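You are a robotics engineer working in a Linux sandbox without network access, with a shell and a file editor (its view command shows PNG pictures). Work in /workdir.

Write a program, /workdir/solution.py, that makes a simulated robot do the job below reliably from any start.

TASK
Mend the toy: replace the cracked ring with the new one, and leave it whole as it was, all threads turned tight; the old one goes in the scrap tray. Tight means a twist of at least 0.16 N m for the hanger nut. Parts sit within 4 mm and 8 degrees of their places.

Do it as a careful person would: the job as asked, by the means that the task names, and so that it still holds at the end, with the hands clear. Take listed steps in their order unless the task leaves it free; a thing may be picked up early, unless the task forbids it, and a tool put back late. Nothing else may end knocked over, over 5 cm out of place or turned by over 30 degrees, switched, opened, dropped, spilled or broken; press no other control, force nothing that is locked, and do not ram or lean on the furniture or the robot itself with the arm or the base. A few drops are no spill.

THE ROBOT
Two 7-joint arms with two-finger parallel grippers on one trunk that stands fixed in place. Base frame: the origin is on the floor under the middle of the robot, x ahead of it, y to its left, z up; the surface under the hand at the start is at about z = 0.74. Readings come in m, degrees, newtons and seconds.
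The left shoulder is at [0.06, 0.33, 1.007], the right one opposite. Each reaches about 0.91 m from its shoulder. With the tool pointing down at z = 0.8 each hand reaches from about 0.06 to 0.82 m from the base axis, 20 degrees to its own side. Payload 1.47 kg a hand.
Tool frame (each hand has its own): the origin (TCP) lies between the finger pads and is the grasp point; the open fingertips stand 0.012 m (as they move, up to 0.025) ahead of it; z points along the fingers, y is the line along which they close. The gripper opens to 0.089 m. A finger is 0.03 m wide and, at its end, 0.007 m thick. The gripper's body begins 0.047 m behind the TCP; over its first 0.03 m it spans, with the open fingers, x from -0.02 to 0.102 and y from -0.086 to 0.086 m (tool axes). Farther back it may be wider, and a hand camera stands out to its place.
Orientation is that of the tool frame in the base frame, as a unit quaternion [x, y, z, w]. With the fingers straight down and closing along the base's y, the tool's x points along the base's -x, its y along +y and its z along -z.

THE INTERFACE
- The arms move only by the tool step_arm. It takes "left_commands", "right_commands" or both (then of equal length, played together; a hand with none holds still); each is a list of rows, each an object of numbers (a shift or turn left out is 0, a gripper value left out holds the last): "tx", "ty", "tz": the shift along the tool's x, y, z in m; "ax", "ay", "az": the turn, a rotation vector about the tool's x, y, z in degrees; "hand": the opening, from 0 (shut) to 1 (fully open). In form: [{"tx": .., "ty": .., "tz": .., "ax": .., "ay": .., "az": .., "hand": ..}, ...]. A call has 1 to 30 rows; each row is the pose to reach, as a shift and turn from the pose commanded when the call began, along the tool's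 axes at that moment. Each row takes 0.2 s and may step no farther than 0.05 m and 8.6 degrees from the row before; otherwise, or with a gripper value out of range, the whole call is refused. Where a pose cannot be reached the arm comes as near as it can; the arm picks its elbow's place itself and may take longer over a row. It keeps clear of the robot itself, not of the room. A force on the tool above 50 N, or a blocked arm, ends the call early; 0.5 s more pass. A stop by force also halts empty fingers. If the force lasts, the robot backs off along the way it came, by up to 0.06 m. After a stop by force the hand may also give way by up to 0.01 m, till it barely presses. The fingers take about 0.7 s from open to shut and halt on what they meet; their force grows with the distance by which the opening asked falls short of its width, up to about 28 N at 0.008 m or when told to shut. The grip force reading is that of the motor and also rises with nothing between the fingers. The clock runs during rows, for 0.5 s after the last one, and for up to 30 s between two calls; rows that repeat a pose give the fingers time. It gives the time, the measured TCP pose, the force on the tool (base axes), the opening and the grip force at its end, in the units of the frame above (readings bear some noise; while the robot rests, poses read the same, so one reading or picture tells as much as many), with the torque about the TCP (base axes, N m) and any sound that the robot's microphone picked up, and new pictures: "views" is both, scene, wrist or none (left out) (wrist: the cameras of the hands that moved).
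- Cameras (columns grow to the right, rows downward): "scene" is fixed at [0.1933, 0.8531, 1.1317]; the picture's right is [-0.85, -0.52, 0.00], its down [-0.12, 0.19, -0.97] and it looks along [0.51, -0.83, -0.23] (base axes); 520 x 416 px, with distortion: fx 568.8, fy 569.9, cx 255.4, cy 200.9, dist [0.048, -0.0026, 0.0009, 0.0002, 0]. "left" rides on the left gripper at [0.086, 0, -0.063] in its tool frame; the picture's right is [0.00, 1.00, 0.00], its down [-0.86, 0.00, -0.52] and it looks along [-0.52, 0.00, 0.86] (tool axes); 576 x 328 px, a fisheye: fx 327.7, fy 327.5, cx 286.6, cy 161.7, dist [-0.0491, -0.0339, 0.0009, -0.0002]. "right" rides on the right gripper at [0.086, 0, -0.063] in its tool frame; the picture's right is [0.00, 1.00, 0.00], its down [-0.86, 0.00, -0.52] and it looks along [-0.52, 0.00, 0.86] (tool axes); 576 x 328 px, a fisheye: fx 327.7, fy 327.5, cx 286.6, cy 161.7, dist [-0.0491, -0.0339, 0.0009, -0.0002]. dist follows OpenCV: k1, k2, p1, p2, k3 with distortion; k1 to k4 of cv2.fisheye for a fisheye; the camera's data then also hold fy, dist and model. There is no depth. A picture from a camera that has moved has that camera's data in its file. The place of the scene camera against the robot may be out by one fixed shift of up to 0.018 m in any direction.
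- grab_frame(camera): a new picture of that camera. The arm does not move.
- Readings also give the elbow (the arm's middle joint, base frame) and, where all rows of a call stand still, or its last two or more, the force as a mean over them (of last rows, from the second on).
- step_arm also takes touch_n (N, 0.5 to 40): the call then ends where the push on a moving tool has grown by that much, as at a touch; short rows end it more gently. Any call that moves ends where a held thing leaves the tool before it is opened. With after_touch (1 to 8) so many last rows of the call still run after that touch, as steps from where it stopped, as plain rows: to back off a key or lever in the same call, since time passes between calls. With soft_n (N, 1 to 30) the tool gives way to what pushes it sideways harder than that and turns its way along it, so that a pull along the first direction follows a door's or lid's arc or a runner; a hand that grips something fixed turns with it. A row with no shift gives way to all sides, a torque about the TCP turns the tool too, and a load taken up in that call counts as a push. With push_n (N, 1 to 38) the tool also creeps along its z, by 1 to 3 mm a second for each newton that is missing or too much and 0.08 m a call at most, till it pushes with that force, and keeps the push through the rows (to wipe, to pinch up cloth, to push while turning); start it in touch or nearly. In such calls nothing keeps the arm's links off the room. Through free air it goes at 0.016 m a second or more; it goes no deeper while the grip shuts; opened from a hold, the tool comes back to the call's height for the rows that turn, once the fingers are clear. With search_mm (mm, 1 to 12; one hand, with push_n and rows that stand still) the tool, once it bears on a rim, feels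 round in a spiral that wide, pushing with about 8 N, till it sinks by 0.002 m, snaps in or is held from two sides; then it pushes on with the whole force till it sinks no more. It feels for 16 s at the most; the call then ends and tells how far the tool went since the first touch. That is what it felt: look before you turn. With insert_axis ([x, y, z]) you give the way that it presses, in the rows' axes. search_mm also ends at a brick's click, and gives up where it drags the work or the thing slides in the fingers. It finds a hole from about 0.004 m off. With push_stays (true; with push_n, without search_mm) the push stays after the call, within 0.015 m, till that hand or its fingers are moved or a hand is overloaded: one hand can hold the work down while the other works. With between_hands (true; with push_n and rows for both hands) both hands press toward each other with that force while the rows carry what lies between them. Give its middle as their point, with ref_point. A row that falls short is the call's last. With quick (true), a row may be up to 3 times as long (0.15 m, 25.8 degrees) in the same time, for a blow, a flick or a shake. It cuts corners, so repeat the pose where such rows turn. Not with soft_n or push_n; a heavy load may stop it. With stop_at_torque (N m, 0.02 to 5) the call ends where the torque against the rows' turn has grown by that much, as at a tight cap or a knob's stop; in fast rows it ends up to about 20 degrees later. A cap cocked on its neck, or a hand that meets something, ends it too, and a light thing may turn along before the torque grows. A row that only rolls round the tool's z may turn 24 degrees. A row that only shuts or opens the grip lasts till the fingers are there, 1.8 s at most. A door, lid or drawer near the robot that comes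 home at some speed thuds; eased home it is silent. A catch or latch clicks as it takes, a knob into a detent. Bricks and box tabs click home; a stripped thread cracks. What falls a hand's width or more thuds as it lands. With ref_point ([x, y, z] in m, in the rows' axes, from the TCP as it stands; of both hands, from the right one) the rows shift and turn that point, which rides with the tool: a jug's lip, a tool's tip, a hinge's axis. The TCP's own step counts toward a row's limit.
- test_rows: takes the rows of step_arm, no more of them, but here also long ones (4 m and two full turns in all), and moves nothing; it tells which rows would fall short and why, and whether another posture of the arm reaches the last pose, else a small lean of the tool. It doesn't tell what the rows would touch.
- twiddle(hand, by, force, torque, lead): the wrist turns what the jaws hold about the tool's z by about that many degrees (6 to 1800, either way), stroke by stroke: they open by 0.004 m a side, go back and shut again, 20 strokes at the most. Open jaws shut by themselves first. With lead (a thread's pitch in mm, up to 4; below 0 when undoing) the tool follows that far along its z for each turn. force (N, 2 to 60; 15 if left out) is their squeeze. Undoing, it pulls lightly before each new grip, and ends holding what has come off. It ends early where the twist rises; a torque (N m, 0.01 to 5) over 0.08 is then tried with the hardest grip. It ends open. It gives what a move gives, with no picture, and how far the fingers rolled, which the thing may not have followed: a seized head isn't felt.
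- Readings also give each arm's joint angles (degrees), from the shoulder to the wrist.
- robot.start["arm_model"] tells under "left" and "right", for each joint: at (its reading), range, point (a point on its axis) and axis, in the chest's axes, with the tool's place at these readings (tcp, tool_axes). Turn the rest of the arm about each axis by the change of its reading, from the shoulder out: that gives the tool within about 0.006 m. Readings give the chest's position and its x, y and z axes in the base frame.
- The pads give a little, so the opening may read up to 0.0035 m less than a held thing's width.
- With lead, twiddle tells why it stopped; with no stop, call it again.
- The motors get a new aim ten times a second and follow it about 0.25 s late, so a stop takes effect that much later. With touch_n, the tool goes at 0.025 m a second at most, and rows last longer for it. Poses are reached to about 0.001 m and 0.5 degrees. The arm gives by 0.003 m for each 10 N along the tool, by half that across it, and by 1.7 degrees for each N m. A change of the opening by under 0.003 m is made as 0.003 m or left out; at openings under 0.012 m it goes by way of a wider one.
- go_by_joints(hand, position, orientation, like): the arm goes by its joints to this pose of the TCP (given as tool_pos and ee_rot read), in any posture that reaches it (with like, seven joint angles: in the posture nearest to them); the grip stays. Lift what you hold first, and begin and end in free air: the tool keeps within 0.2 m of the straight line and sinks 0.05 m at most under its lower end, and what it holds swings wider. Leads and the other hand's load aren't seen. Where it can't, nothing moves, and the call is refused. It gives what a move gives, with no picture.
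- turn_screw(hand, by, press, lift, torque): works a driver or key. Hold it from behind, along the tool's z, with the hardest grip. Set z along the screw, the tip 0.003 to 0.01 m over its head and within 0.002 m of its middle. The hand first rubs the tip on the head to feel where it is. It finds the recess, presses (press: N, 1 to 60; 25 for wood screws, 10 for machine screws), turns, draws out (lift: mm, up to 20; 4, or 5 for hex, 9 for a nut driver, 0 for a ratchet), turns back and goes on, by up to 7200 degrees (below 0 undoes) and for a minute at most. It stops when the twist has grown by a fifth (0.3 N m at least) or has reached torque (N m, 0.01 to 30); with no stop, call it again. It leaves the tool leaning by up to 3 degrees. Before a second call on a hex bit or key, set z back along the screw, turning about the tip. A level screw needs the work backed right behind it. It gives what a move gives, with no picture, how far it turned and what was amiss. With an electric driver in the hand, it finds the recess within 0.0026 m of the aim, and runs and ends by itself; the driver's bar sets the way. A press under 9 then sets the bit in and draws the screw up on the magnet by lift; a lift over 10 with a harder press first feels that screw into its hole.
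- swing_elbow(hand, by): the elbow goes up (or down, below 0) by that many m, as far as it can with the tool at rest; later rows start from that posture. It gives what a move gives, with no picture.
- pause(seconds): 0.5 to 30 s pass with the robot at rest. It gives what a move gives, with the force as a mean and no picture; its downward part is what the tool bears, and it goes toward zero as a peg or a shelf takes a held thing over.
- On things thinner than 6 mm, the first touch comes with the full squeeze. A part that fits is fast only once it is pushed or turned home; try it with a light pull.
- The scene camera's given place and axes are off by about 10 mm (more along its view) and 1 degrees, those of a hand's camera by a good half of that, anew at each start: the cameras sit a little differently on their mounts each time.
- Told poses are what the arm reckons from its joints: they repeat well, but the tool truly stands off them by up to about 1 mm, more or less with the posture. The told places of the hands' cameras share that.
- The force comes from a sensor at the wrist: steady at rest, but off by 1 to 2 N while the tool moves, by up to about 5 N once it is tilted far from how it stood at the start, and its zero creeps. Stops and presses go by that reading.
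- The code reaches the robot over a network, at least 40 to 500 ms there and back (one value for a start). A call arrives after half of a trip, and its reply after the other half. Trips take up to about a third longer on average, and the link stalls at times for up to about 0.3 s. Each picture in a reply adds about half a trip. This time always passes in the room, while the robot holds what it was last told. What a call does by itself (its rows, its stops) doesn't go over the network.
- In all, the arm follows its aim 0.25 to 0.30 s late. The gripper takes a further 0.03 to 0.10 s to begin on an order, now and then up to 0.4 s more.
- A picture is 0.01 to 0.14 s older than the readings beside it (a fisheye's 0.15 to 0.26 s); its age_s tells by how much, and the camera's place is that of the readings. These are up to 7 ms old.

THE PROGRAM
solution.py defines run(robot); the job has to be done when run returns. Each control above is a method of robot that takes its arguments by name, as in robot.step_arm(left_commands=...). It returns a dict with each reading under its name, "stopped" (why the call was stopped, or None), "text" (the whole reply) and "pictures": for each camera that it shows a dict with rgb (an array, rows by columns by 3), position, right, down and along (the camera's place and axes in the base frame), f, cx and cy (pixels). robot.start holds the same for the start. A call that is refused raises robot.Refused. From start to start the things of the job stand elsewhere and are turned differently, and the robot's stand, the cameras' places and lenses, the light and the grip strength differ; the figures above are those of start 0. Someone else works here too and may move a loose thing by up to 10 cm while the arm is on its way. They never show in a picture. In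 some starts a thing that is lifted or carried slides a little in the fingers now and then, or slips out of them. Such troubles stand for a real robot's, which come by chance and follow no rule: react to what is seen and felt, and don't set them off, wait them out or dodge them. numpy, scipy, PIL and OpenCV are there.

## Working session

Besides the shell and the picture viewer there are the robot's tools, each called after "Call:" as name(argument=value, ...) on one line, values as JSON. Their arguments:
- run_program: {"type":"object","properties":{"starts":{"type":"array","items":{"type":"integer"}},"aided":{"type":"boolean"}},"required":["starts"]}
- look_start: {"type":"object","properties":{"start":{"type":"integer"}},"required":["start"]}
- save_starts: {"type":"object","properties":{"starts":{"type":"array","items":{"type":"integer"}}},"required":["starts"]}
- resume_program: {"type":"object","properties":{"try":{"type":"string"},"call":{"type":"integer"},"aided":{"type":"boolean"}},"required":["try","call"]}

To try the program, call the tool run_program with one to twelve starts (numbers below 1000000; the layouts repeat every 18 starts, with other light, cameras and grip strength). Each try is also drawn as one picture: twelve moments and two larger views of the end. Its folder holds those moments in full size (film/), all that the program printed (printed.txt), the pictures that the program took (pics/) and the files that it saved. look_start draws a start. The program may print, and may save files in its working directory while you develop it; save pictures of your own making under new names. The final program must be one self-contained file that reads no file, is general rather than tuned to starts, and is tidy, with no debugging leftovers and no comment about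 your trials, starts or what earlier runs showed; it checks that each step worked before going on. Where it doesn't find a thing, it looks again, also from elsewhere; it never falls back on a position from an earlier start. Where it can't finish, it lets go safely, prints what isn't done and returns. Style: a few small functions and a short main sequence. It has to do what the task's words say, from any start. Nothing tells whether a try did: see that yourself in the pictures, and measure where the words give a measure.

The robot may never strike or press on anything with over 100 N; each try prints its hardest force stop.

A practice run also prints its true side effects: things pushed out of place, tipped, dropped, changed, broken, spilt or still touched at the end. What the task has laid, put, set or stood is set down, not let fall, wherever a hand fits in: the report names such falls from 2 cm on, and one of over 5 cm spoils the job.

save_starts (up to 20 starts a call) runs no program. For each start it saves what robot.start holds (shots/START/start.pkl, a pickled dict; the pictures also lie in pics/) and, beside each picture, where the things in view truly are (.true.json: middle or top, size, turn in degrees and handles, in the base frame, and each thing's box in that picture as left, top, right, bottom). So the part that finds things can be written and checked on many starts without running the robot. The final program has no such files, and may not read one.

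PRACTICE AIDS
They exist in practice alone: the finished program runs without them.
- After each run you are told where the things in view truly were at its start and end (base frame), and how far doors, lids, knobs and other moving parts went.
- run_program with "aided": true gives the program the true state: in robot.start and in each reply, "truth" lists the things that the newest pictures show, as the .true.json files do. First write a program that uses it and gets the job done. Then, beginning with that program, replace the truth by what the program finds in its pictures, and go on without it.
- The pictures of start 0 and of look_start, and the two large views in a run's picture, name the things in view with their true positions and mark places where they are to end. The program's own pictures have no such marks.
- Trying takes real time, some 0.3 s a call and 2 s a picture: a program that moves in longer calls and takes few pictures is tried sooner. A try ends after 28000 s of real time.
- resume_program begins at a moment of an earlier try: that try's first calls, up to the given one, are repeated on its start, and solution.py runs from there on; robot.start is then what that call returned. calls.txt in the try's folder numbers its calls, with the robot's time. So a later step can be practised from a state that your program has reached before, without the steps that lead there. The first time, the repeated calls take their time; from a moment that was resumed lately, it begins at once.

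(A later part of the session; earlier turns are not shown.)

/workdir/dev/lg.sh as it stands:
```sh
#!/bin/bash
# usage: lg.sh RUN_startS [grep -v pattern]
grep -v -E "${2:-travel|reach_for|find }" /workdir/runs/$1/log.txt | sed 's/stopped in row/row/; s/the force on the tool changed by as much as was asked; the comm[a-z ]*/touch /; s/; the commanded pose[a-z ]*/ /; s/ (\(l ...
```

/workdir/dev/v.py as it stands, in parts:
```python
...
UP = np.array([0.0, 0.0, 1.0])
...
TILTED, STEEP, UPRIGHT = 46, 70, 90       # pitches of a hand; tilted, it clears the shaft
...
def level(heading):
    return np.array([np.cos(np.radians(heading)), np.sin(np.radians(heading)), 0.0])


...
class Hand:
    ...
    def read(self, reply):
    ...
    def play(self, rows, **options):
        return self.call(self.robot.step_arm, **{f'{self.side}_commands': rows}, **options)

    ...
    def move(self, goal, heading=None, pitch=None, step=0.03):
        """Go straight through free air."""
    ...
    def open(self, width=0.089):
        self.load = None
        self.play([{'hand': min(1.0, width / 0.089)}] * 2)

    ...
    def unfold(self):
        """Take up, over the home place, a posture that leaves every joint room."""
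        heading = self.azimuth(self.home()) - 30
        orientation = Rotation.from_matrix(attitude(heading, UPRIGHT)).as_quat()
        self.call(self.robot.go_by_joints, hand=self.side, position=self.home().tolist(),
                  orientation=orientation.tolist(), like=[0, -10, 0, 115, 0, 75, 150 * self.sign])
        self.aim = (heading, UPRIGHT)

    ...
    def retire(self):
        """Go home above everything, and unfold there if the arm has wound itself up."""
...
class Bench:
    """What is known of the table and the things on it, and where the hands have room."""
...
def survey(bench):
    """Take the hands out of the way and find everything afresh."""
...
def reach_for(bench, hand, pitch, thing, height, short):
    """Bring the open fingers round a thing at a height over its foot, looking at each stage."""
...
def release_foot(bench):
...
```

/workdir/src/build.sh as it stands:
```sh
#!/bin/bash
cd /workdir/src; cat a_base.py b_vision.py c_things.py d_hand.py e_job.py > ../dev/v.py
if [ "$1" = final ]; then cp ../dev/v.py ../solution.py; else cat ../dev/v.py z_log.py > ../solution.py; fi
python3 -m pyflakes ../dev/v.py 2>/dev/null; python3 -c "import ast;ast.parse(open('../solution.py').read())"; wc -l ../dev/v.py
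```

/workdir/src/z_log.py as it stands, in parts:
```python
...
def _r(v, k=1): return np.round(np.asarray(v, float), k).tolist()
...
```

```bash
cd /workdir/dev; for s in 38 41 47; do echo == $s; ./lg.sh 016_start$s "zzzz" 230 | grep -B5 -A1 -E "TROUBLE" | grep -v " find "; done; grep -h SOUND ../runs/016*/log.txt | cut -c1-200
```

```text
== 38
 305 772.0 locate yellow roller [0.5312, 0.4792] 0.8 err [-0.8, 0.2, 0.0] yaw 1 ty -11.0 tilt 0
 309 783.7 travel l [0.491, 0.493, 0.85] -19 46 [-12, 2, -17, 144, 89, 31, 54]
 310 783.7 locate yellow roller [0.5315, 0.4789] 0.77 err [-0.5, -0.1, 0.0] yaw -2 ty -11.0 tilt 0
 312 790.8 * step_arm left row 16: touch [0.5288, 0.4797, 0.7849] [-1.5, -0.3, 1.9] 0.0888 
 312 790.8 ~ yellow roller ([0.532, 0.479, 0.753], -11.0, 1) -> ([0.548, 0.544, 0.753], -12.0, 0)
 312 790.8 TROUBLE reach_for the left hand met something support [0.8, 0.77, 0.77, 0.77] [[-10.0, 17.0, -14.0, 136.0, 106.0, 32.0, 41.0], [8.0, -18.0, 1.0, 117.0, 0.0, 81.0, -150.0]]
 312 790.8 survey
== 41
 351 782.8 ~ toy spindle ([0.66, 0.131, 0.829], -100.0, 0) -> ([0.664, 0.134, 0.829], -100.0, 0)
 351 782.8 start_nut
 351 782.8 pick left 90 hanger nut
 351 782.8 reach_for left 90 hanger nut 0.027 0
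 352 783.7 * step_arm left row 1: the held thing left the tool [0.4582, 0.3833, 1.0704] [0.4, -0.5, -0.6] 0.0887 
 352 783.7 TROUBLE travel the left hand was stopped support [0.75, 0.84, 0.84, 0.84] [[-2.0, -15.0, -4.0, 116.0, -1.0, 79.0, 151.0], [50.0, 54.0, -12.0, 81.0, -64.0, 22.0, -80.0]]
 352 783.7 survey
== 47
 158 454.0 locate toy [0.4658, 0.1177] 0.81 err [-2.2, -0.3, -0.0] yaw 98 ty -98.0 tilt 0
 158 454.0 locate cracked ring [0.4652, 0.1175] 0.83 err [-1.8, -0.5, -0.0] yaw -0 ty -99.0 tilt 0
 161 463.9 travel r [0.374, 0.099, 0.85] 12 46 [36, 14, 26, 130, -86, 37, -58]
 162 463.9 locate toy [0.466, 0.1176] 0.83 err [-2.0, -0.4, -0.0] yaw 98 ty -98.0 tilt 0
 171 491.1 * step_arm right row 11: the held thing left the tool [0.48, -0.1608, 0.8037] [1.9, 0.5, 1.5] 0.0 
 171 491.1 TROUBLE travel the cracked ring slipped from the fingers support [0.83, 0.83, 0.82, 0.83] [[-21.0, -19.0, 10.0, 117.0, 3.0, 81.0, 147.0], [13.0, 8.0, 10.0, 144.0, -129.0, 22.0, -33.0]]
 171 491.1 survey
--
 247 631.2 reach_for left 46 pink lick 0.034 0.003
 249 636.2 travel l [0.341, 0.486, 0.999] -21 70 [-44, -40, 3, 150, 23, 63, 109]
 251 637.2 locate pink lick [0.4096, 0.4595] 0.77 err [-2.4, -1.5, 0.0] yaw 99 ty -59.0 tilt 0
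 255 648.3 ~ pink salt lick ([0.412, 0.461, 0.761], -59.0, 0) -> ([0.426, 0.388, 0.761], -58.0, 0)
 255 648.3 travel l [0.371, 0.477, 0.85] -24 46 [-22, -18, -20, 164, 72, 36, 52]
 256 648.3 TROUBLE locate the pink lick is not where it was support [0.77, 0.0, 0.06, 0.06] [[-22.0, -18.0, -20.0, 164.0, 72.0, 36.0, 52.0], [8.0, -18.0, 1.0, 117.0, 0.0, 81.0, -150.0]]
 256 648.3 survey
--
 409 916.0 bring_over_tip left -42.57 90
 412 922.4 travel l [0.464, 0.119, 0.971] -42 90 [9, -3, 19, 119, 1, 63, 164]
 413 922.4 locate toy [0.4641, 0.12] 0.42 err [-0.9, -1.0, 0.0] yaw 99 ty -99.0 tilt 0
 414 922.4 hold hanger nut [0.5, -1.0, -28.1] tilt [2.7, 1.9] w 0.0437 0.62 err [-0.9, -1.4, -1.2] yaw 2 ty -11.0 tilt 0
 416 924.0 hold hanger nut [0.3, -1.0, -27.8] tilt [2.9, 2.1] w 0.0437 0.63 err [-0.9, -1.4, 0.0] yaw 2 ty -11.0 tilt 1
 416 924.0 TROUBLE bring_over_tip the hanger nut has shifted in the fingers support [0.62, 0.63, 0.63, 0.63] [[8.0, -2.0, 19.0, 121.0, 1.0, 61.0, 164.0], [24.0, 36.0, 34.0, 118.0, -107.0, 43.0, -52.0]]
 416 924.0 survey
--
 451 995.2 reach_for left 90 hanger nut 0.027 0
 452 997.6 travel l [0.426, 0.338, 1.0] -36 90 [-5, -21, 4, 132, 1, 69, 141]
 453 998.2 * step_arm left row 1: the held thing left the tool [0.4261, 0.3376, 1.0002] [0.8, 0.9, 0.4] 0.0889 
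 454 998.2 locate hanger nut [0.4495, 0.3201] 0.8 err [-2.5, -0.9, 0.0] yaw 7 ty -5.0 tilt 0
 455 1000.6 * step_arm left row 2: the held thing left the tool [0.4488, 0.3203, 1.0002] [0.7, 1.0, 0.2] 0.0889 
 455 1000.6 TROUBLE travel the left hand was stopped support [0.77, 0.8, 0.8, 0.8] [[-5.0, -17.0, 6.0, 128.0, 2.0, 68.0, 144.0], [34.0, 34.0, 23.0, 117.0, -105.0, 38.0, -51.0]]
 455 1000.6 survey
--
 484 1054.3 ~ toy spindle ([0.469, 0.127, 0.829], -99.0, 0) -> ([0.472, 0.131, 0.829], -99.0, 0)
 484 1054.3 start_nut
 484 1054.3 pick left 90 hanger nut
 484 1054.3 reach_for left 90 hanger nut 0.027 0
 485 1056.4 * step_arm left row 2: the held thing left the tool [0.4337, 0.3719, 1.0508] [0.9, 1.0, 0.1] 0.0889 
 485 1056.4 TROUBLE travel the left hand was stopped support [0.74, 0.75, 0.74, 0.75] [[-4.0, -20.0, -2.0, 123.0, -0.0, 77.0, 148.0], [40.0, 33.0, 16.0, 115.0, -102.0, 34.0, -51.0]]
 485 1056.4 survey
```

```bash
cd /workdir/runs; grep -h "held thing left" 016*/log.txt | grep -v "step_arm right.*row 5" | cut -c1-200; for s in 38 41 45 47 48 53; do echo == $s; grep -h " hold " 016_start$s/log.txt | sed 's/true yaw.*tilt/T/; s/  */ /g; s/hold //' | awk '{k=$3$4; if (k!=p || 1) print; p=k}' | cut -c1-120 | awk 'NR<=2 || NR%2==0'; done
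```

```text
 352  783.7        * step_arm left stopped in row 1 (right hand): the held thing left the tool; the commanded pose is now the meas [0.4582, 0.3833, 1.0704] [0.4, -0.5, -0.6] 0.0887  
 171  491.1     * step_arm right stopped in row 11 (right hand): the held thing left the tool; the commanded pose is now the mea [0.48, -0.1608, 0.8037] [1.9, 0.5, 1.5] 0.0  
 453  998.2       * step_arm left stopped in row 1 (right hand): the held thing left the tool; the commanded pose is now the meas [0.4261, 0.3376, 1.0002] [0.8, 0.9, 0.4] 0.0889  
 455 1000.6        * step_arm left stopped in row 2 (right hand): the held thing left the tool; the commanded pose is now the meas [0.4488, 0.3203, 1.0002] [0.7, 1.0, 0.2] 0.0889  
 456 1002.6   * step_arm left stopped in row 2 (right hand): the held thing left the tool; the commanded pose is now the meas [0.4487, 0.3202, 1.0003] [0.6, 0.9, 0.1] 0.0889  
 457 1003.5   * step_arm left stopped in row 2 (right hand): the held thing left the tool; the commanded pose is now the meas [0.4453, 0.3461, 1.0302] [0.8, 0.9, 0.3] 0.0889  
 459 1006.2    * step_arm right stopped in row 4 (right hand): the held thing left the tool; the commanded pose is now the meas [0.4427, 0.1152, 0.7736] [1.9, 0.6, 1.0] 0.0644  
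 485 1056.4        * step_arm left stopped in row 2 (right hand): the held thing left the tool; the commanded pose is now the meas [0.4337, 0.3719, 1.0508] [0.9, 1.0, 0.1] 0.0889  
 488 1060.1    * step_arm right stopped in row 4 (right hand): the held thing left the tool; the commanded pose is now the meas [0.4447, 0.1198, 0.7733] [2.2, 0.2, 1.2] 0.0637  
  79  282.3     * step_arm right stopped in row 4 (right hand): the held thing left the tool; the commanded pose is now the meas [0.5031, 0.2406, 0.773] [0.3, 0.0, 0.0] 0.0649  
== 38
 71 267.1 hanger nut [-0.8, -0.6, -31.3] tilt [-1.8, 2.4] w 0.0424 0.62 err [-1.0, -0.8, -1.4] yaw -2 T 1
 186 536.0 cracked ring [3.8, 1.1, -29.4] tilt [-0.2, -0.5] w 0.0528 0.71 err [0.2, 1.4, 2.0] yaw 6 T 0
 237 648.7 new ring [4.3, -1.3, -29.8] tilt [-1.4, -0.6] w 0.0515 0.61 err [-1.0, -2.3, 0.6] yaw 1 T 0
 290 743.2 pink lick [2.8, -0.4, -34.0] tilt [0.0, -0.6] w 0.0557 0.79 err [-0.6, 0.4, -0.3] yaw 35 T 1
 342 842.6 yellow roller [3.0, 0.0, -29.6] tilt [-0.1, -0.6] w 0.0547 0.71 err [0.1, -0.5, -0.0] yaw -2 T 0
 375 902.6 brown lick [3.6, -0.3, -34.8] tilt [-0.3, -0.5] w 0.0552 0.61 err [-0.9, -0.2, -0.3] yaw 35 T 0
 425 1001.0 hanger nut [2.4, -0.1, -28.9] tilt [0.6, 0.2] w 0.0424 0.61 err [-0.2, -0.5, -1.1] yaw -1 T 0
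== 41
 69 239.5 hanger nut [-0.4, -0.9, -32.0] tilt [1.4, 1.4] w 0.044 0.63 err [-0.7, -1.2, -0.3] yaw 0 T 0
 179 482.6 cracked ring [3.2, -0.3, -30.2] tilt [-0.7, -0.2] w 0.0524 0.73 err [-0.4, 0.7, 1.1] yaw -3 T 0
 210 538.9 new ring [3.9, -0.6, -29.5] tilt [-1.6, -0.9] w 0.0532 0.67 err [0.4, -1.3, 0.8] yaw 1 T 0
 251 607.6 pink lick [3.5, -0.9, -35.1] tilt [-0.1, 0.2] w 0.0541 0.76 err [-0.6, -1.1, -0.2] yaw 100 T 0
 287 669.2 yellow roller [2.9, -0.6, -30.0] tilt [0.7, -0.2] w 0.0532 0.71 err [-0.2, -1.1, -0.0] yaw 1 T 1
 321 725.1 brown lick [4.0, -1.2, -33.8] tilt [0.2, 0.9] w 0.0541 0.55 err [-1.0, -1.1, 0.4] yaw 100 T 1
 399 866.7 hanger nut [0.8, -0.8, -28.2] tilt [2.4, 1.0] w 0.0435 0.63 err [-0.7, -0.3, -0.8] yaw 1 T 0
== 45
 68 275.5 hanger nut [2.4, -0.9, -31.9] tilt [-0.9, 0.9] w 0.0436 0.79 err [2.3, -1.7, -1.1] yaw -1 T 1
 180 550.0 cracked ring [4.0, -0.8, -28.8] tilt [0.2, -0.4] w 0.0528 0.78 err [1.6, -1.0, 1.2] yaw 4 T 0
 210 620.2 new ring [3.7, 0.3, -29.8] tilt [-1.0, -1.3] w 0.0524 0.79 err [2.6, -1.4, 1.3] yaw 3 T 0
 260 713.3 pink lick [2.7, 0.1, -34.5] tilt [-0.2, -0.4] w 0.054 0.72 err [1.4, -0.5, -0.3] yaw 114 T 0
 292 778.2 yellow roller [2.2, -0.2, -29.0] tilt [0.1, -0.4] w 0.0532 0.73 err [0.9, -0.4, 1.1] yaw 3 T 1
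 323 838.8 brown lick [2.6, 0.1, -33.9] tilt [0.4, -0.0] w 0.054 0.53 err [1.8, -0.3, 0.3] yaw 115 T 0
 371 938.7 hanger nut [1.8, -0.0, -28.7] tilt [-0.0, 1.7] w 0.0432 0.77 err [1.5, -0.8, -1.3] yaw -1 T 1
== 47
 67 241.8 hanger nut [1.2, -0.8, -29.0] tilt [2.4, 0.4] w 0.0437 0.66 err [-1.2, -1.4, 0.2] yaw 2 T 1
 205 543.8 cracked ring [4.0, -1.0, -30.3] tilt [0.2, -0.8] w 0.0522 0.72 err [-1.0, -1.0, 0.0] yaw -1 T 0
 236 609.3 new ring [4.2, -1.0, -29.7] tilt [-0.9, -0.7] w 0.0525 0.7 err [-0.5, -1.8, 0.0] yaw -4 T 0
 288 698.6 pink lick [2.7, -0.4, -33.1] tilt [0.7, -0.4] w 0.0556 0.76 err [-1.3, -0.3, 0.9] yaw 98 T 1
 324 764.5 yellow roller [4.0, -0.7, -29.7] tilt [-1.8, -0.9] w 0.0549 0.7 err [-1.4, -0.9, 0.2] yaw 6 T 0
 358 822.5 brown lick [6.1, 0.0, -33.7] tilt [-0.4, -0.9] w 0.0556 0.4 err [0.0, -2.4, -0.8] yaw 99 T 0
 416 924.0 hanger nut [0.3, -1.0, -27.8] tilt [2.9, 2.1] w 0.0437 0.63 err [-0.9, -1.4, 0.0] yaw 2 T 1
 535 1142.2 hanger nut [1.4, -0.7, -27.9] tilt [2.1, 0.4] w 0.0437 0.61 err [-0.5, -2.0, -0.1] yaw 2 T 1
== 48
 87 272.2 hanger nut [1.3, -0.6, -32.6] tilt [0.0, -0.7] w 0.0428 0.71 err [0.7, -2.1, -1.7] yaw -1 T 1
 203 529.6 cracked ring [3.7, -1.6, -28.0] tilt [-0.8, -0.6] w 0.0512 0.62 err [-0.7, -1.0, 2.8] yaw -10 T 1
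 231 589.9 new ring [3.8, -0.7, -29.4] tilt [-0.4, -1.6] w 0.0515 0.76 err [0.1, -1.8, 0.5] yaw -4 T 0
 272 660.2 pink lick [1.8, -0.4, -34.1] tilt [0.4, 0.3] w 0.056 0.79 err [-2.1, 0.2, 0.3] yaw 133 T 1
 306 720.2 yellow roller [2.8, -1.0, -29.2] tilt [-0.3, 0.0] w 0.0549 0.69 err [-1.0, -1.6, 0.6] yaw 0 T 0
 338 774.6 brown lick [3.6, -0.4, -33.4] tilt [-0.1, 0.0] w 0.056 0.53 err [-0.8, -1.0, -0.0] yaw 134 T 0
 385 862.3 hanger nut [1.2, -0.8, -27.9] tilt [-0.9, 1.8] w 0.0423 0.68 err [0.0, -2.3, -1.5] yaw -1 T 0
== 53
 69 254.5 hanger nut [0.5, -0.8, -32.5] tilt [-0.1, 2.5] w 0.0437 0.7 err [-0.5, -1.9, -1.1] yaw -1 T 1
 179 510.8 cracked ring [3.0, 0.4, -28.6] tilt [-0.2, 0.8] w 0.0513 0.72 err [-2.2, 0.4, 1.4] yaw 15 T 0
 212 577.8 new ring [4.7, -0.4, -31.1] tilt [0.7, 0.2] w 0.052 0.72 err [0.7, -2.9, 0.5] yaw -6 T 0
 263 661.1 pink lick [3.1, -0.7, -35.0] tilt [0.4, 0.0] w 0.0541 0.79 err [-0.7, -1.6, -0.3] yaw 90 T 0
 298 723.0 yellow roller [4.1, -1.2, -30.4] tilt [-0.2, -0.1] w 0.0531 0.67 err [0.2, -2.4, -0.0] yaw -0 T 0
 330 777.8 brown lick [4.3, -1.0, -34.0] tilt [-0.1, 0.3] w 0.0541 0.45 err [-0.5, -1.6, 0.6] yaw 90 T 0
 377 866.8 hanger nut [2.0, -0.7, -28.9] tilt [-0.0, 0.6] w 0.0437 0.66 err [0.7, -1.5, -1.8] yaw 0 T 0
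```

```bash
cd /workdir/runs; for s in 38 41 45 47 48 53; do echo == $s; grep -h -E "calibrated|twiddle|~ toy|~ scrap" 016_start$s/log.txt | sed 's/true yaw.*tilt/T/; s/  */ /g; s/\* twiddle left//; s/, 0.829\]/]/g' | cut -c1-130; done; python3 - <<'E'
import glob,re
for f in sorted(glob.glob('/workdir/runs/016*/log.txt')):
    L=open(f).read().split('\n'); out=[]
    for i,l in enumerate(L):
        if 'feel_down' in l:
            n=0;j=i+1
            while j<len(L) and 'feel_down' not in L[j] and 'put_on' not in L[j] and 'tighten' not in L[j]:
                n+='step_arm left stopped' in L[j]; j+=1
            out.append(n)
    print(f[-20:],out)
E
```

```text
== 38
 28 51.5 calibrated left [3.7, 0.7, -4.3] [0.48, 0.66, 0.3] [0.83, 0.87, 0.85, 0.79] err [-1.0, -0.8, -0.0] yaw 37 T 0
 39 72.4 calibrated right [-3.2, 0.8, -0.4] [0.54, -0.21, 0.45] [0.81, 0.81, 0.76, 0.78] err [-1.0, -0.8, -0.0] yaw 37 T 0
 55 112.0 ~ toy spindle ([0.679, 0.233], -37.0, 0) -> ([0.681, 0.239], -36.0, 0)
 67 203.8  [0.6809, 0.2388, 0.9381] [-0.2, 0.0, 0.1] 0.0637 -890.0 6
 68 262.9  it has come off its thread and is still held [0.6811, 0.2384, 0.9472] [0.0, 0.2, -0.6] 0.0424 -730.0 5
 128 396.4 ~ toy spindle ([0.681, 0.239], -36.0, 0) -> ([0.68, 0.236], -35.0, 0)
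 405 965.1 ~ toy spindle ([0.68, 0.236], -35.0, 0) -> ([0.682, 0.244], -35.0, 0)
 429 1065.6  [0.6824, 0.2447, 0.9361] [-0.1, -0.2, 0.0] 0.0632 720.0 5
 430 1126.5  the twist at the wrist rose to the torque asked for [0.6811, 0.2453, 0.936] [0.0, -0.1, -0.1] 0.0632 700.0 7
== 41
 28 47.2 calibrated left [0.5, 1.7, 5.6] [0.21, 0.72, 0.37] [0.8, 0.88, 0.86, 0.85] err [-0.5, -0.3, -0.0] yaw 100 T 0
 38 64.1 calibrated right [2.3, -0.7, -7.5] [0.46, 0.11, -0.25] [0.67, 0.86, 0.85, 0.72] err [-0.5, -0.3, -0.0] yaw 100 T 0
 64 116.0  the grip shut on nothing [0.6586, 0.1301, 0.9336] [2.0, -0.2, 0.2] 0.044 0.0 0
 65 190.0  [0.6593, 0.1305, 0.9394] [0.1, -0.1, -0.3] 0.0648 -900.0 6
 66 235.6  it has come off its thread and is still held [0.66, 0.1301, 0.9487] [-0.2, -0.2, -0.8] 0.044 -560.0 4
 66 235.6 ~ toy spindle ([0.657, 0.129], -100.0, 0) -> ([0.66, 0.131], -100.0, 0)
 351 782.8 ~ toy spindle ([0.66, 0.131], -100.0, 0) -> ([0.664, 0.134], -100.0, 0)
 381 836.7 ~ toy spindle ([0.664, 0.134], -100.0, 0) -> ([0.667, 0.138], -99.0, 0)
 403 929.2  [0.6663, 0.1395, 0.9369] [0.2, -0.3, -0.2] 0.0639 720.0 5
 404 988.6  the twist at the wrist rose to the torque asked for [0.6661, 0.1395, 0.9359] [0.3, -0.4, -0.4] 0.0639 683.0 7
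 411 1004.0 ~ toy spindle ([0.667, 0.138], -99.0, 0) -> ([0.664, 0.137], -98.0, 0)
== 45
 28 56.2 calibrated left [1.0, -2.3, -4.1] [-0.37, -0.07, -0.17] [0.83, 0.85, 0.81, 0.79] err [1.0, -0.0, 0.0] yaw 116 T 0
 38 77.7 calibrated right [0.1, 3.3, 7.5] [0.24, -0.16, 0.1] [0.78, 0.78, 0.75, 0.75] err [1.0, -0.0, 0.0] yaw 116 T 0
 54 120.0 ~ toy spindle ([0.623, 0.278], -116.0, 0) -> ([0.625, 0.284], -115.0, 0)
 64 198.5  [0.6257, 0.285, 0.9369] [0.2, -0.2, 0.2] 0.0648 -710.0 5
 65 271.1  it has come off its thread and is still held [0.6256, 0.285, 0.9471] [0.1, -0.1, -0.2] 0.0436 -900.0 6
 374 985.2  [0.6269, 0.2847, 0.9365] [0.0, -0.2, -0.3] 0.0643 720.0 5
 375 1044.1  the twist at the wrist rose to the torque asked for [0.6273, 0.2854, 0.934] [-0.1, -0.1, -0.1] 0.0643 710.0 7
== 47
 28 48.6 calibrated left [-3.7, 5.3, 5.8] [-0.14, 0.26, 0.88] [0.78, 0.78, 0.72, 0.88] err [-1.1, -1.0, -0.0] yaw 98 T 0
 39 66.7 calibrated right [-3.5, 2.0, 1.6] [0.01, -0.02, 0.08] [0.76, 0.82, 0.83, 0.8] err [-1.1, -1.0, -0.0] yaw 98 T 0
 63 178.9  [0.4677, 0.1189, 0.9367] [0.5, 0.1, 0.0] 0.0644 -800.0 5
 64 237.7  it has come off its thread and is still held [0.468, 0.1194, 0.9456] [0.2, -0.2, -0.7] 0.0437 -720.0 5
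 363 830.7 ~ toy spindle ([0.468, 0.118], -98.0, 0) -> ([0.464, 0.119], -99.0, 0)
 451 995.2 ~ toy spindle ([0.464, 0.119], -99.0, 0) -> ([0.469, 0.127], -99.0, 0)
 484 1054.3 ~ toy spindle ([0.469, 0.127], -99.0, 0) -> ([0.472, 0.131], -99.0, 0)
 540 1190.2  [0.4725, 0.1323, 0.9385] [1.0, 0.7, 0.1] 0.0644 720.0 5
 541 1249.1  the twist at the wrist rose to the torque asked for [0.472, 0.1318, 0.9369] [1.1, 0.9, 0.3] 0.064 677.0 6
== 48
 28 44.2 calibrated left [4.0, -0.4, -7.5] [-0.02, 0.08, -0.03] [0.82, 0.8, 0.86, 0.65] err [-1.5, -1.0, 0.0] yaw 129 T 0
 39 64.4 calibrated right [1.1, 3.5, -13.4] [0.52, 0.66, -0.23] [0.78, 0.82, 0.84, 0.81] err [-1.5, -1.0, 0.0] yaw 129 T 0
 74 136.0 ~ toy spindle ([0.631, 0.26], -135.0, 0) -> ([0.634, 0.267], -135.0, 0)
 83 222.7  [0.6324, 0.2662, 0.9404] [-0.5, 0.3, 0.0] 0.0633 -900.0 6
 84 268.3  it has come off its thread and is still held [0.6334, 0.2659, 0.9475] [-0.3, -0.1, -0.6] 0.0428 -540.0 4
 118 340.6 ~ toy spindle ([0.634, 0.267], -135.0, 0) -> ([0.632, 0.264], -134.0, 0)
 366 831.8 ~ toy spindle ([0.632, 0.264], -134.0, 0) -> ([0.633, 0.267], -133.0, 0)
 388 910.8  [0.6329, 0.2674, 0.94] [-0.8, -0.2, -0.3] 0.0633 720.0 6
 389 961.6  [0.6318, 0.2666, 0.9384] [-0.7, 0.0, -0.5] 0.0633 720.0 6
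 390 987.3  the twist at the wrist rose to the torque asked for [0.6315, 0.2659, 0.9386] [-0.4, 0.1, -0.5] 0.0633 174.0 4
 390 987.3 ~ toy spindle ([0.633, 0.267], -133.0, 0) -> ([0.633, 0.267], -142.0, 0)
 413 1028.7 ~ toy spindle ([0.633, 0.267], -142.0, 0) -> ([0.63, 0.265], -141.0, 0)
== 53
 28 44.4 calibrated left [-0.1, 1.9, 1.6] [-0.04, -0.33, -0.03] [0.74, 0.89, 0.85, 0.78] err [-1.2, -1.7, 0.0] yaw 91 T 0
 39 63.8 calibrated right [-8.3, 0.7, -2.3] [0.49, -0.46, 0.55] [0.66, 0.59, 0.77, 0.61] err [-1.2, -1.7, 0.0] yaw 91 T 0
 54 101.3 ~ toy spindle ([0.524, 0.246], -91.0, 0) -> ([0.527, 0.253], -91.0, 0)
 65 190.4  [0.5274, 0.2524, 0.9393] [0.3, -0.3, 0.0] 0.0639 -890.0 6
 66 250.5  it has come off its thread and is still held [0.5277, 0.2528, 0.9491] [0.2, -0.2, -0.4] 0.0437 -720.0 5
 230 602.0 ~ toy spindle ([0.527, 0.253], -91.0, 0) -> ([0.524, 0.252], -91.0, 0)
 357 834.8 ~ toy spindle ([0.524, 0.252], -91.0, 0) -> ([0.527, 0.258], -90.0, 0)
 381 929.8  [0.5261, 0.2597, 0.9385] [-0.8, 0.0, 0.3] 0.0637 720.0 5
 381 929.8 ~ toy spindle ([0.527, 0.258], -90.0, 0) -> ([0.527, 0.261], -90.0, 0)
 382 991.5  the twist at the wrist rose to the torque asked for [0.5265, 0.2588, 0.9383] [-0.9, -0.3, 0.4] 0.0637 673.0 7
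 389 1006.8 ~ toy spindle ([0.527, 0.261], -90.0, 0) -> ([0.525, 0.258], -90.0, 0)
/016_start38/log.txt [0, 4, 1, 0, 0, 1, 0, 0, 1, 0, 0, 1]
/016_start41/log.txt [0, 1, 1, 0, 0, 1, 0, 0, 1, 0, 0, 1]
/016_start45/log.txt [0, 4, 1, 0, 0, 1, 0, 0, 1, 0, 0, 1]
/016_start47/log.txt [0, 0, 1, 0, 0, 1, 0, 0, 1, 0, 2, 1]
/016_start48/log.txt [0, 1, 1, 0, 0, 1, 0, 0, 1, 0, 0, 1]
/016_start53/log.txt [0, 4, 1, 0, 0, 1, 0, 0, 1, 0, 0, 1]
```

```bash
cd /workdir; sed -n '448,453p' runs/016_start47/calls.txt; grep -E "^ 4(49|5[01]) " runs/016_start47/log.txt | cut -c1-220; cat > solution.py <<'E'
import numpy as np
from scipy.spatial.transform import Rotation as R
def show(tag, r):
    A=R.from_quat(r['right_ee_rot']).as_matrix()
    print(tag, (r['stopped'] or '')[:60], np.round(r['right_tool_pos'],4), 'roll %.2f'%np.degrees(np.arcsin(A[2,1])), 'F', r['right_contact_force'], 'T', r['right_torque'], r['right_gripper_width'], r['right_gripper_force'])
    return A
def idle(robot,n=5):
    for i in range(n): show(' idle', robot.step_arm(left_commands=[{'tz':0.002*(-1)**i}]*8))
def lift(robot,A):
    up=np.array([0,0,1.])@A
    for k in range(2):
        r=robot.step_arm(right_commands=[dict(zip(('tx','ty','tz'),(up*0.003*i).tolist())) for i in range(1,7-3*k)]); show('lift',r)
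def press(robot,A,roll,force=20):
    up=np.array([0,0,1.])@A
    fwd=np.cross(A[:,1],[0,0,1.]); rv=(fwd@A)*roll
    A=show('roll',robot.step_arm(right_commands=[dict(zip(('ax','ay','az'),rv.tolist()))]*3))
    up=np.array([0,0,1.])@A
    show('touch',robot.step_arm(right_commands=[dict(zip(('tx','ty','tz'),(-up*0.003*i).tolist())) for i in range(1,9)],touch_n=3))
    return show('press',robot.step_arm(right_commands=[{}]*15,push_n=force,push_stays=True,insert_axis=(-up).tolist()))
def run(robot):
    A=show('start',robot.start)
    idle(robot,6); lift(robot,A)
    A=press(robot,A,3); idle(robot); lift(robot,A)
    A=press(robot,A,-6); idle(robot); lift(robot,A)
E
```

```text
448 988.3 s step_arm
449 989.8 s step_arm
450 991.1 s step_arm
451 995.2 s step_arm
452 997.6 s step_arm
453 998.2 s step_arm
 450  991.1     * step_arm right stopped in row 4 (right hand): the force on the tool changed by as much as was asked; the comma [0.4425, 0.1155, 0.773] [1.6, 0.5, 1.7] 0.064  
 451  995.2     * step_arm right  [0.4464, 0.1194, 0.7719] [2.2, -1.4, 20.7] 0.0665  
 451  995.2     ~ toy spindle ([0.464, 0.119, 0.829], -99.0, 0) -> ([0.469, 0.127, 0.829], -99.0, 0)
 451  995.2    start_nut
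 451  995.2     pick left 90 hanger nut
 451  995.2      reach_for left 90 hanger nut 0.027 0
```

Call:
resume_program(try="016_start47", call=451, aided=true)

```text
start 47: the program ran to its end; ended at 1052 s after 28 calls; force stops 0; side effects: none; picture: runs/017_start47/film.png
truly, at the start (base frame, m): toy spindle middle [0.468, 0.118, 0.829], turned -98.0 degrees; ring middle [0.602, 0.146, 0.753], turned -3.0 degrees; pink salt lick middle [0.468, 0.118, 0.817], turned -98.0 degrees; yellow roller middle [0.468, 0.118, 0.851], turned -98.0 degrees; brown molasses lick middle [0.468, 0.118, 0.885], turned -98.0 degrees; hanger nut middle [0.468, 0.118, 0.93], turned -98.0 degrees; cracked ring middle [0.468, 0.118, 0.783], turned -98.0 degrees; toy scrap top [0.625, -0.15, 0.744], turned -90.0 degrees; scrap tray middle [0.625, -0.15, 0.755], turned -90.0 degrees
truly, at the end (base frame, m): toy spindle middle [0.478, 0.131, 0.829], turned -107.0 degrees; ring middle [0.479, 0.131, 0.783], turned 22.0 degrees; pink salt lick middle [0.479, 0.131, 0.817], turned -88.0 degrees; yellow roller middle [0.478, 0.132, 0.851], turned -90.0 degrees; brown molasses lick middle [0.479, 0.132, 0.885], turned -90.0 degrees; hanger nut middle [0.452, 0.321, 0.763], turned -5.0 degrees; cracked ring middle [0.625, -0.151, 0.757], turned -82.0 degrees; toy scrap top [0.625, -0.15, 0.744], turned -90.0 degrees; scrap tray middle [0.625, -0.15, 0.755], turned -90.0 degrees
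.4419 0.1155 0.7767] roll -0.13 F [2.4, 0.2, 0.7] T [-0.05, 0.34, 0.04] 0.0648 0.1
lift  [0.443  0.1155 0.7857] roll -0.13 F [2.3, 0.6, 0.9] T [-0.1, 0.35, 0.0] 0.0648 0.1
roll  [0.4428 0.1152 0.7859] roll 2.82 F [1.9, 0.4, 1.0] T [-0.08, 0.31, 0.02] 0.0648 0.0
touch stopped in row 6 (right hand): the force on the tool changed [0.4432 0.1159 0.7743] roll 2.71 F [2.0, 0.4, 1.5] T [-0.1, 0.36, 0.01] 0.0648 0.4
press  [0.4474 0.1172 0.7718] roll 2.00 F [3.3, -2.1, 18.8] T [-0.73, 0.25, 0.03] 0.0679 7.8
 idle  [0.4477 0.1171 0.7713] roll 2.21 F [3.0, -3.2, 19.5] T [-0.71, 0.21, 0.04] 0.0679 7.4
 idle  [0.4471 0.1176 0.772 ] roll 2.15 F [1.7, -3.6, 21.1] T [-0.73, 0.26, 0.07] 0.0644 9.6
 idle  [0.4472 0.1176 0.772 ] roll 2.15 F [1.8, -3.6, 19.9] T [-0.66, 0.27, 0.1] 0.0644 8.9
 idle  [0.4473 0.1177 0.772 ] roll 2.15 F [2.1, -3.2, 20.6] T [-0.65, 0.27, 0.1] 0.0644 8.8
 idle  [0.4473 0.1177 0.772 ] roll 2.25 F [2.2, -3.1, 21.3] T [-0.67, 0.26, 0.09] 0.064 8.6
lift  [0.4436 0.1157 0.7776] roll 3.02 F [2.0, 0.4, 1.0] T [-0.08, 0.32, 0.02] 0.0644 0.0
lift  [0.4435 0.1155 0.7865] roll 3.02 F [2.1, 0.1, 0.9] T [-0.05, 0.33, 0.05] 0.0644 0.1
roll  [0.4431 0.1154 0.7867] roll -2.90 F [1.9, 0.3, 1.2] T [-0.07, 0.33, 0.01] 0.0644 0.0
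touch stopped in row 6 (right hand): the force on the tool changed [0.4433 0.1151 0.7747] roll -2.75 F [2.3, 0.3, 1.7] T [-0.04, 0.4, 0.03] 0.0644 0.6
press  [0.4445 0.1215 0.7708] roll -1.38 F [-0.9, 0.7, 21.2] T [0.37, 0.51, -0.13] 0.0665 12.6
 idle stopped in row 4 (right hand): the held thing left the tool; [0.4435 0.1214 0.772 ] roll -2.11 F [-2.4, -0.7, 22.6] T [0.01, 0.37, -0.1] 0.0633 7.8
 idle stopped in row 3 (right hand): the held thing left the tool; [0.4439 0.1214 0.7711] roll -1.87 F [-1.3, -1.7, 22.8] T [0.3, 0.45, -0.12] 0.0651 14.1
 idle stopped in row 4 (right hand): the held thing left the tool; [0.4441 0.1212 0.7707] roll -1.78 F [-0.6, 0.0, 21.5] T [0.24, 0.39, -0.02] 0.0661 12.1
 idle stopped in row 5 (right hand): the held thing left the tool; [0.4444 0.121  0.77  ] roll -1.73 F [-1.0, 0.1, 20.8] T [0.22, 0.34, -0.07] 0.0672 14.3
 idle stopped in row 7 (right hand): the held thing left the tool; [0.4446 0.1211 0.7696] roll -1.90 F [-0.7, 0.2, 20.9] T [0.2, 0.41, -0.03] 0.0679 13.7
lift stopped in row 5 (right hand): the held thing left the tool; [0.4426 0.1173 0.7729] roll -2.38 F [1.4, -0.5, 2.6] T [-0.03, 0.36, 0.04] 0.064 0.5
lift  [0.443  0.1185 0.7814] roll -2.48 F [2.2, -0.2, 1.2] T [-0.02, 0.37, 0.07] 0.0637 0.0
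```

```bash
cd /workdir; head -9 runs/017_start47/printed.txt | cut -c1-200; grep -h "step_arm right  " runs/01[56]*/log.txt | sed 's/  */ /g' | cut -c1-120; cp runs/017_start47/film.png my/z.png; python3 -c "
from PIL import Image; import glob
f=sorted(glob.glob('/workdir/runs/017_start47/film/*')); print(f)"
```

```text
start  [0.4465 0.1193 0.772 ] roll 0.31 F [2.2, -1.4, 20.7] T [-0.25, 0.26, 0.17] 0.0665 5.5
 idle  [0.4455 0.1189 0.773 ] roll 0.16 F [0.8, -2.2, 19.6] T [-0.45, 0.38, -0.1] 0.0612 7.8
 idle  [0.4464 0.1195 0.7724] roll 0.24 F [4.1, 1.0, 17.4] T [-0.13, 0.22, 0.06] 0.0655 3.1
 idle  [0.4456 0.12   0.7728] roll 0.49 F [2.9, 2.9, 18.9] T [0.56, 0.5, 0.05] 0.0633 9.2
 idle  [0.4463 0.119  0.7725] roll 0.24 F [-1.4, -2.3, 24.4] T [-0.54, 0.2, -0.21] 0.0648 11.1
 idle stopped in row 3 (right hand): the held thing left the tool; [0.4451 0.1198 0.7727] roll 0.57 F [0.7, -1.4, 21.6] T [0.0, 0.31, 0.03] 0.0626 4.7
 idle  [0.4452 0.1198 0.7727] roll 0.58 F [0.7, -1.5, 21.5] T [0.0, 0.3, 0.02] 0.0626 4.5
lift  [0.4419 0.1155 0.7767] roll -0.13 F [2.4, 0.2, 0.7] T [-0.05, 0.34, 0.04] 0.0648 0.1
lift  [0.443  0.1155 0.7857] roll -0.13 F [2.3, 0.6, 0.9] T [-0.1, 0.35, 0.0] 0.0648 0.1
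 54 114.3 * step_arm right [0.5659, 0.2233, 0.773] [-1.9, -1.6, 20.4] 0.0616 
 393 963.6 * step_arm right [0.5685, 0.2294, 0.773] [-1.5, -2.0, 20.5] 0.0624 
 451 1085.7 * step_arm right [0.5718, 0.2347, 0.773] [-2.0, -2.6, 21.2] 0.0616 
 78 153.3 * step_arm right [0.5343, 0.3149, 0.7727] [-1.1, -2.7, 19.9] 0.0609 
 386 954.1 * step_arm right [0.5348, 0.3211, 0.7727] [-1.6, -2.6, 20.0] 0.0628 
 55 112.0 * step_arm right [0.661, 0.229, 0.7723] [-1.6, -2.3, 20.6] 0.0632 
 405 965.1 * step_arm right [0.6634, 0.2319, 0.7717] [-1.6, -3.1, 20.5] 0.0669 
 55 102.8 * step_arm right [0.636, 0.1351, 0.7723] [-3.8, -2.8, 20.1] 0.0621 
 351 782.8 * step_arm right [0.642, 0.1324, 0.7711] [-1.1, -2.5, 21.6] 0.0665 
 381 836.7 * step_arm right [0.643, 0.1362, 0.7719] [-2.7, -2.9, 21.2] 0.0621 
 54 120.0 * step_arm right [0.6078, 0.2716, 0.7722] [-0.7, -3.3, 20.9] 0.064 
 351 901.7 * step_arm right [0.6096, 0.2764, 0.7712] [1.4, 0.4, 17.9] 0.068 
 54 102.8 * step_arm right [0.4463, 0.116, 0.7728] [-1.0, -2.9, 19.9] 0.0623 
 398 894.3 * step_arm right [0.4429, 0.1177, 0.773] [-1.1, -2.5, 21.9] 0.0623 
 451 995.2 * step_arm right [0.4464, 0.1194, 0.7719] [2.2, -1.4, 20.7] 0.0665 
 484 1054.3 * step_arm right [0.4491, 0.1232, 0.7729] [3.4, 0.5, 17.9] 0.0637 
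 515 1110.1 * step_arm right [0.4498, 0.1287, 0.7728] [-0.9, -1.3, 20.5] 0.0626 
 74 136.0 * step_arm right [0.6123, 0.2556, 0.7726] [-1.6, -3.9, 20.6] 0.0633 
 366 831.8 * step_arm right [0.6126, 0.2579, 0.7729] [-0.8, -2.9, 20.5] 0.0616 
 54 101.3 * step_arm right [0.5066, 0.2437, 0.7714] [1.2, -0.9, 19.5] 0.0681 
 357 834.8 * step_arm right [0.5058, 0.2485, 0.7722] [-0.2, -3.3, 20.0] 0.0628 
['/workdir/runs/017_start47/film/00_0s.png', '/workdir/runs/017_start47/film/01_32s.png', '/workdir/runs/017_start47/film/02_54s.png', '/workdir/runs/017_start47/film/03_91s.png', '/workdir/runs/017_start47/film/04_116s.png', '/workdir/runs/017_start47/film/05_266s.png', '/workdir/runs/017_start47/film/06_336s.png', '/workdir/runs/017_start47/film/07_418s.png', '/workdir/runs/017_start47/film/08_523s.png', '/workdir/runs/017_start47/film/09_718s.png', '/workdir/runs/017_start47/film/10_887s.png', '/workdir/runs/017_start47/film/11_1052s.png']
```

```bash
cd /workdir/src; ./build.sh; cat ../dev/v.py z_log.py > ../solution.py; cat >> ../solution.py <<'E'

def press(bench, aside, width, roll, force):
    hand=bench.right
    bench.left.retire(); hand.retire()
    reach_for(bench, hand, TILTED, bench.toy, 0.037, 0.022)
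    hand.open(width)
    hand.move(hand.pos + aside*level(hand.heading+90))
    rv=(level(hand.heading)@hand.axes)*roll
    hand.play([dict(zip(('ax','ay','az'),rv.tolist()))]*3)
    up=UP@hand.axes
    hand.play([dict(zip(('tx','ty','tz'),(-up*0.003*i).tolist())) for i in range(1,7)],touch_n=3)
    hand.play([{}] * 15, push_n=force, push_stays=True, insert_axis=(-up).tolist())
    hand.pressing=True
def state(tag):
    r=_S['rep']; A=Rotation.from_quat(r['right_ee_rot']).as_matrix()
    t={x['name']:x for x in r['truth']}
    print(tag,(r['stopped'] or '')[30:50],_r(r['right_tool_pos'],4),'roll %.1f'%np.degrees(np.arcsin(A[2,1])),r['right_contact_force'],r['right_gripper_width'],'L',r['left_contact_force'],r['left_torque'][2],[(t[k]['centre'][:2],t[k]['yaw'],t[k]['tilt']) for k in ('toy spindle',) if k in t], t.get('hanger nut',{}).get('yaw'))
def _run(robot):
    bench=Bench(robot); bench.right.unfold(); bench.left.unfold(); survey(bench)
    L=bench.left
    for v in ((0,0.064,0,20),(0.012,0.089,2,20),(0.012,0.089,2,28)):
        print(v)
        try:
            press(bench,*v); state('press')
            for i in range(2): L.play([{}]*8); state('idle')
            reach_for(bench,L,UPRIGHT,bench.nut,bench.nut.grip,0); state('at')
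            L.play([{'hand':0.0}]*3)
            for k in range(4):
                L.play([{'az':t} for t in (1,2,3,3,3)]); state('roll')
            L.open(); L.aim=(L.heading,90); L.retire(); release_foot(bench); state('end')
        except Trouble as e: print(e); survey(bench)
E
```

```text
1010 ../dev/v.py
```

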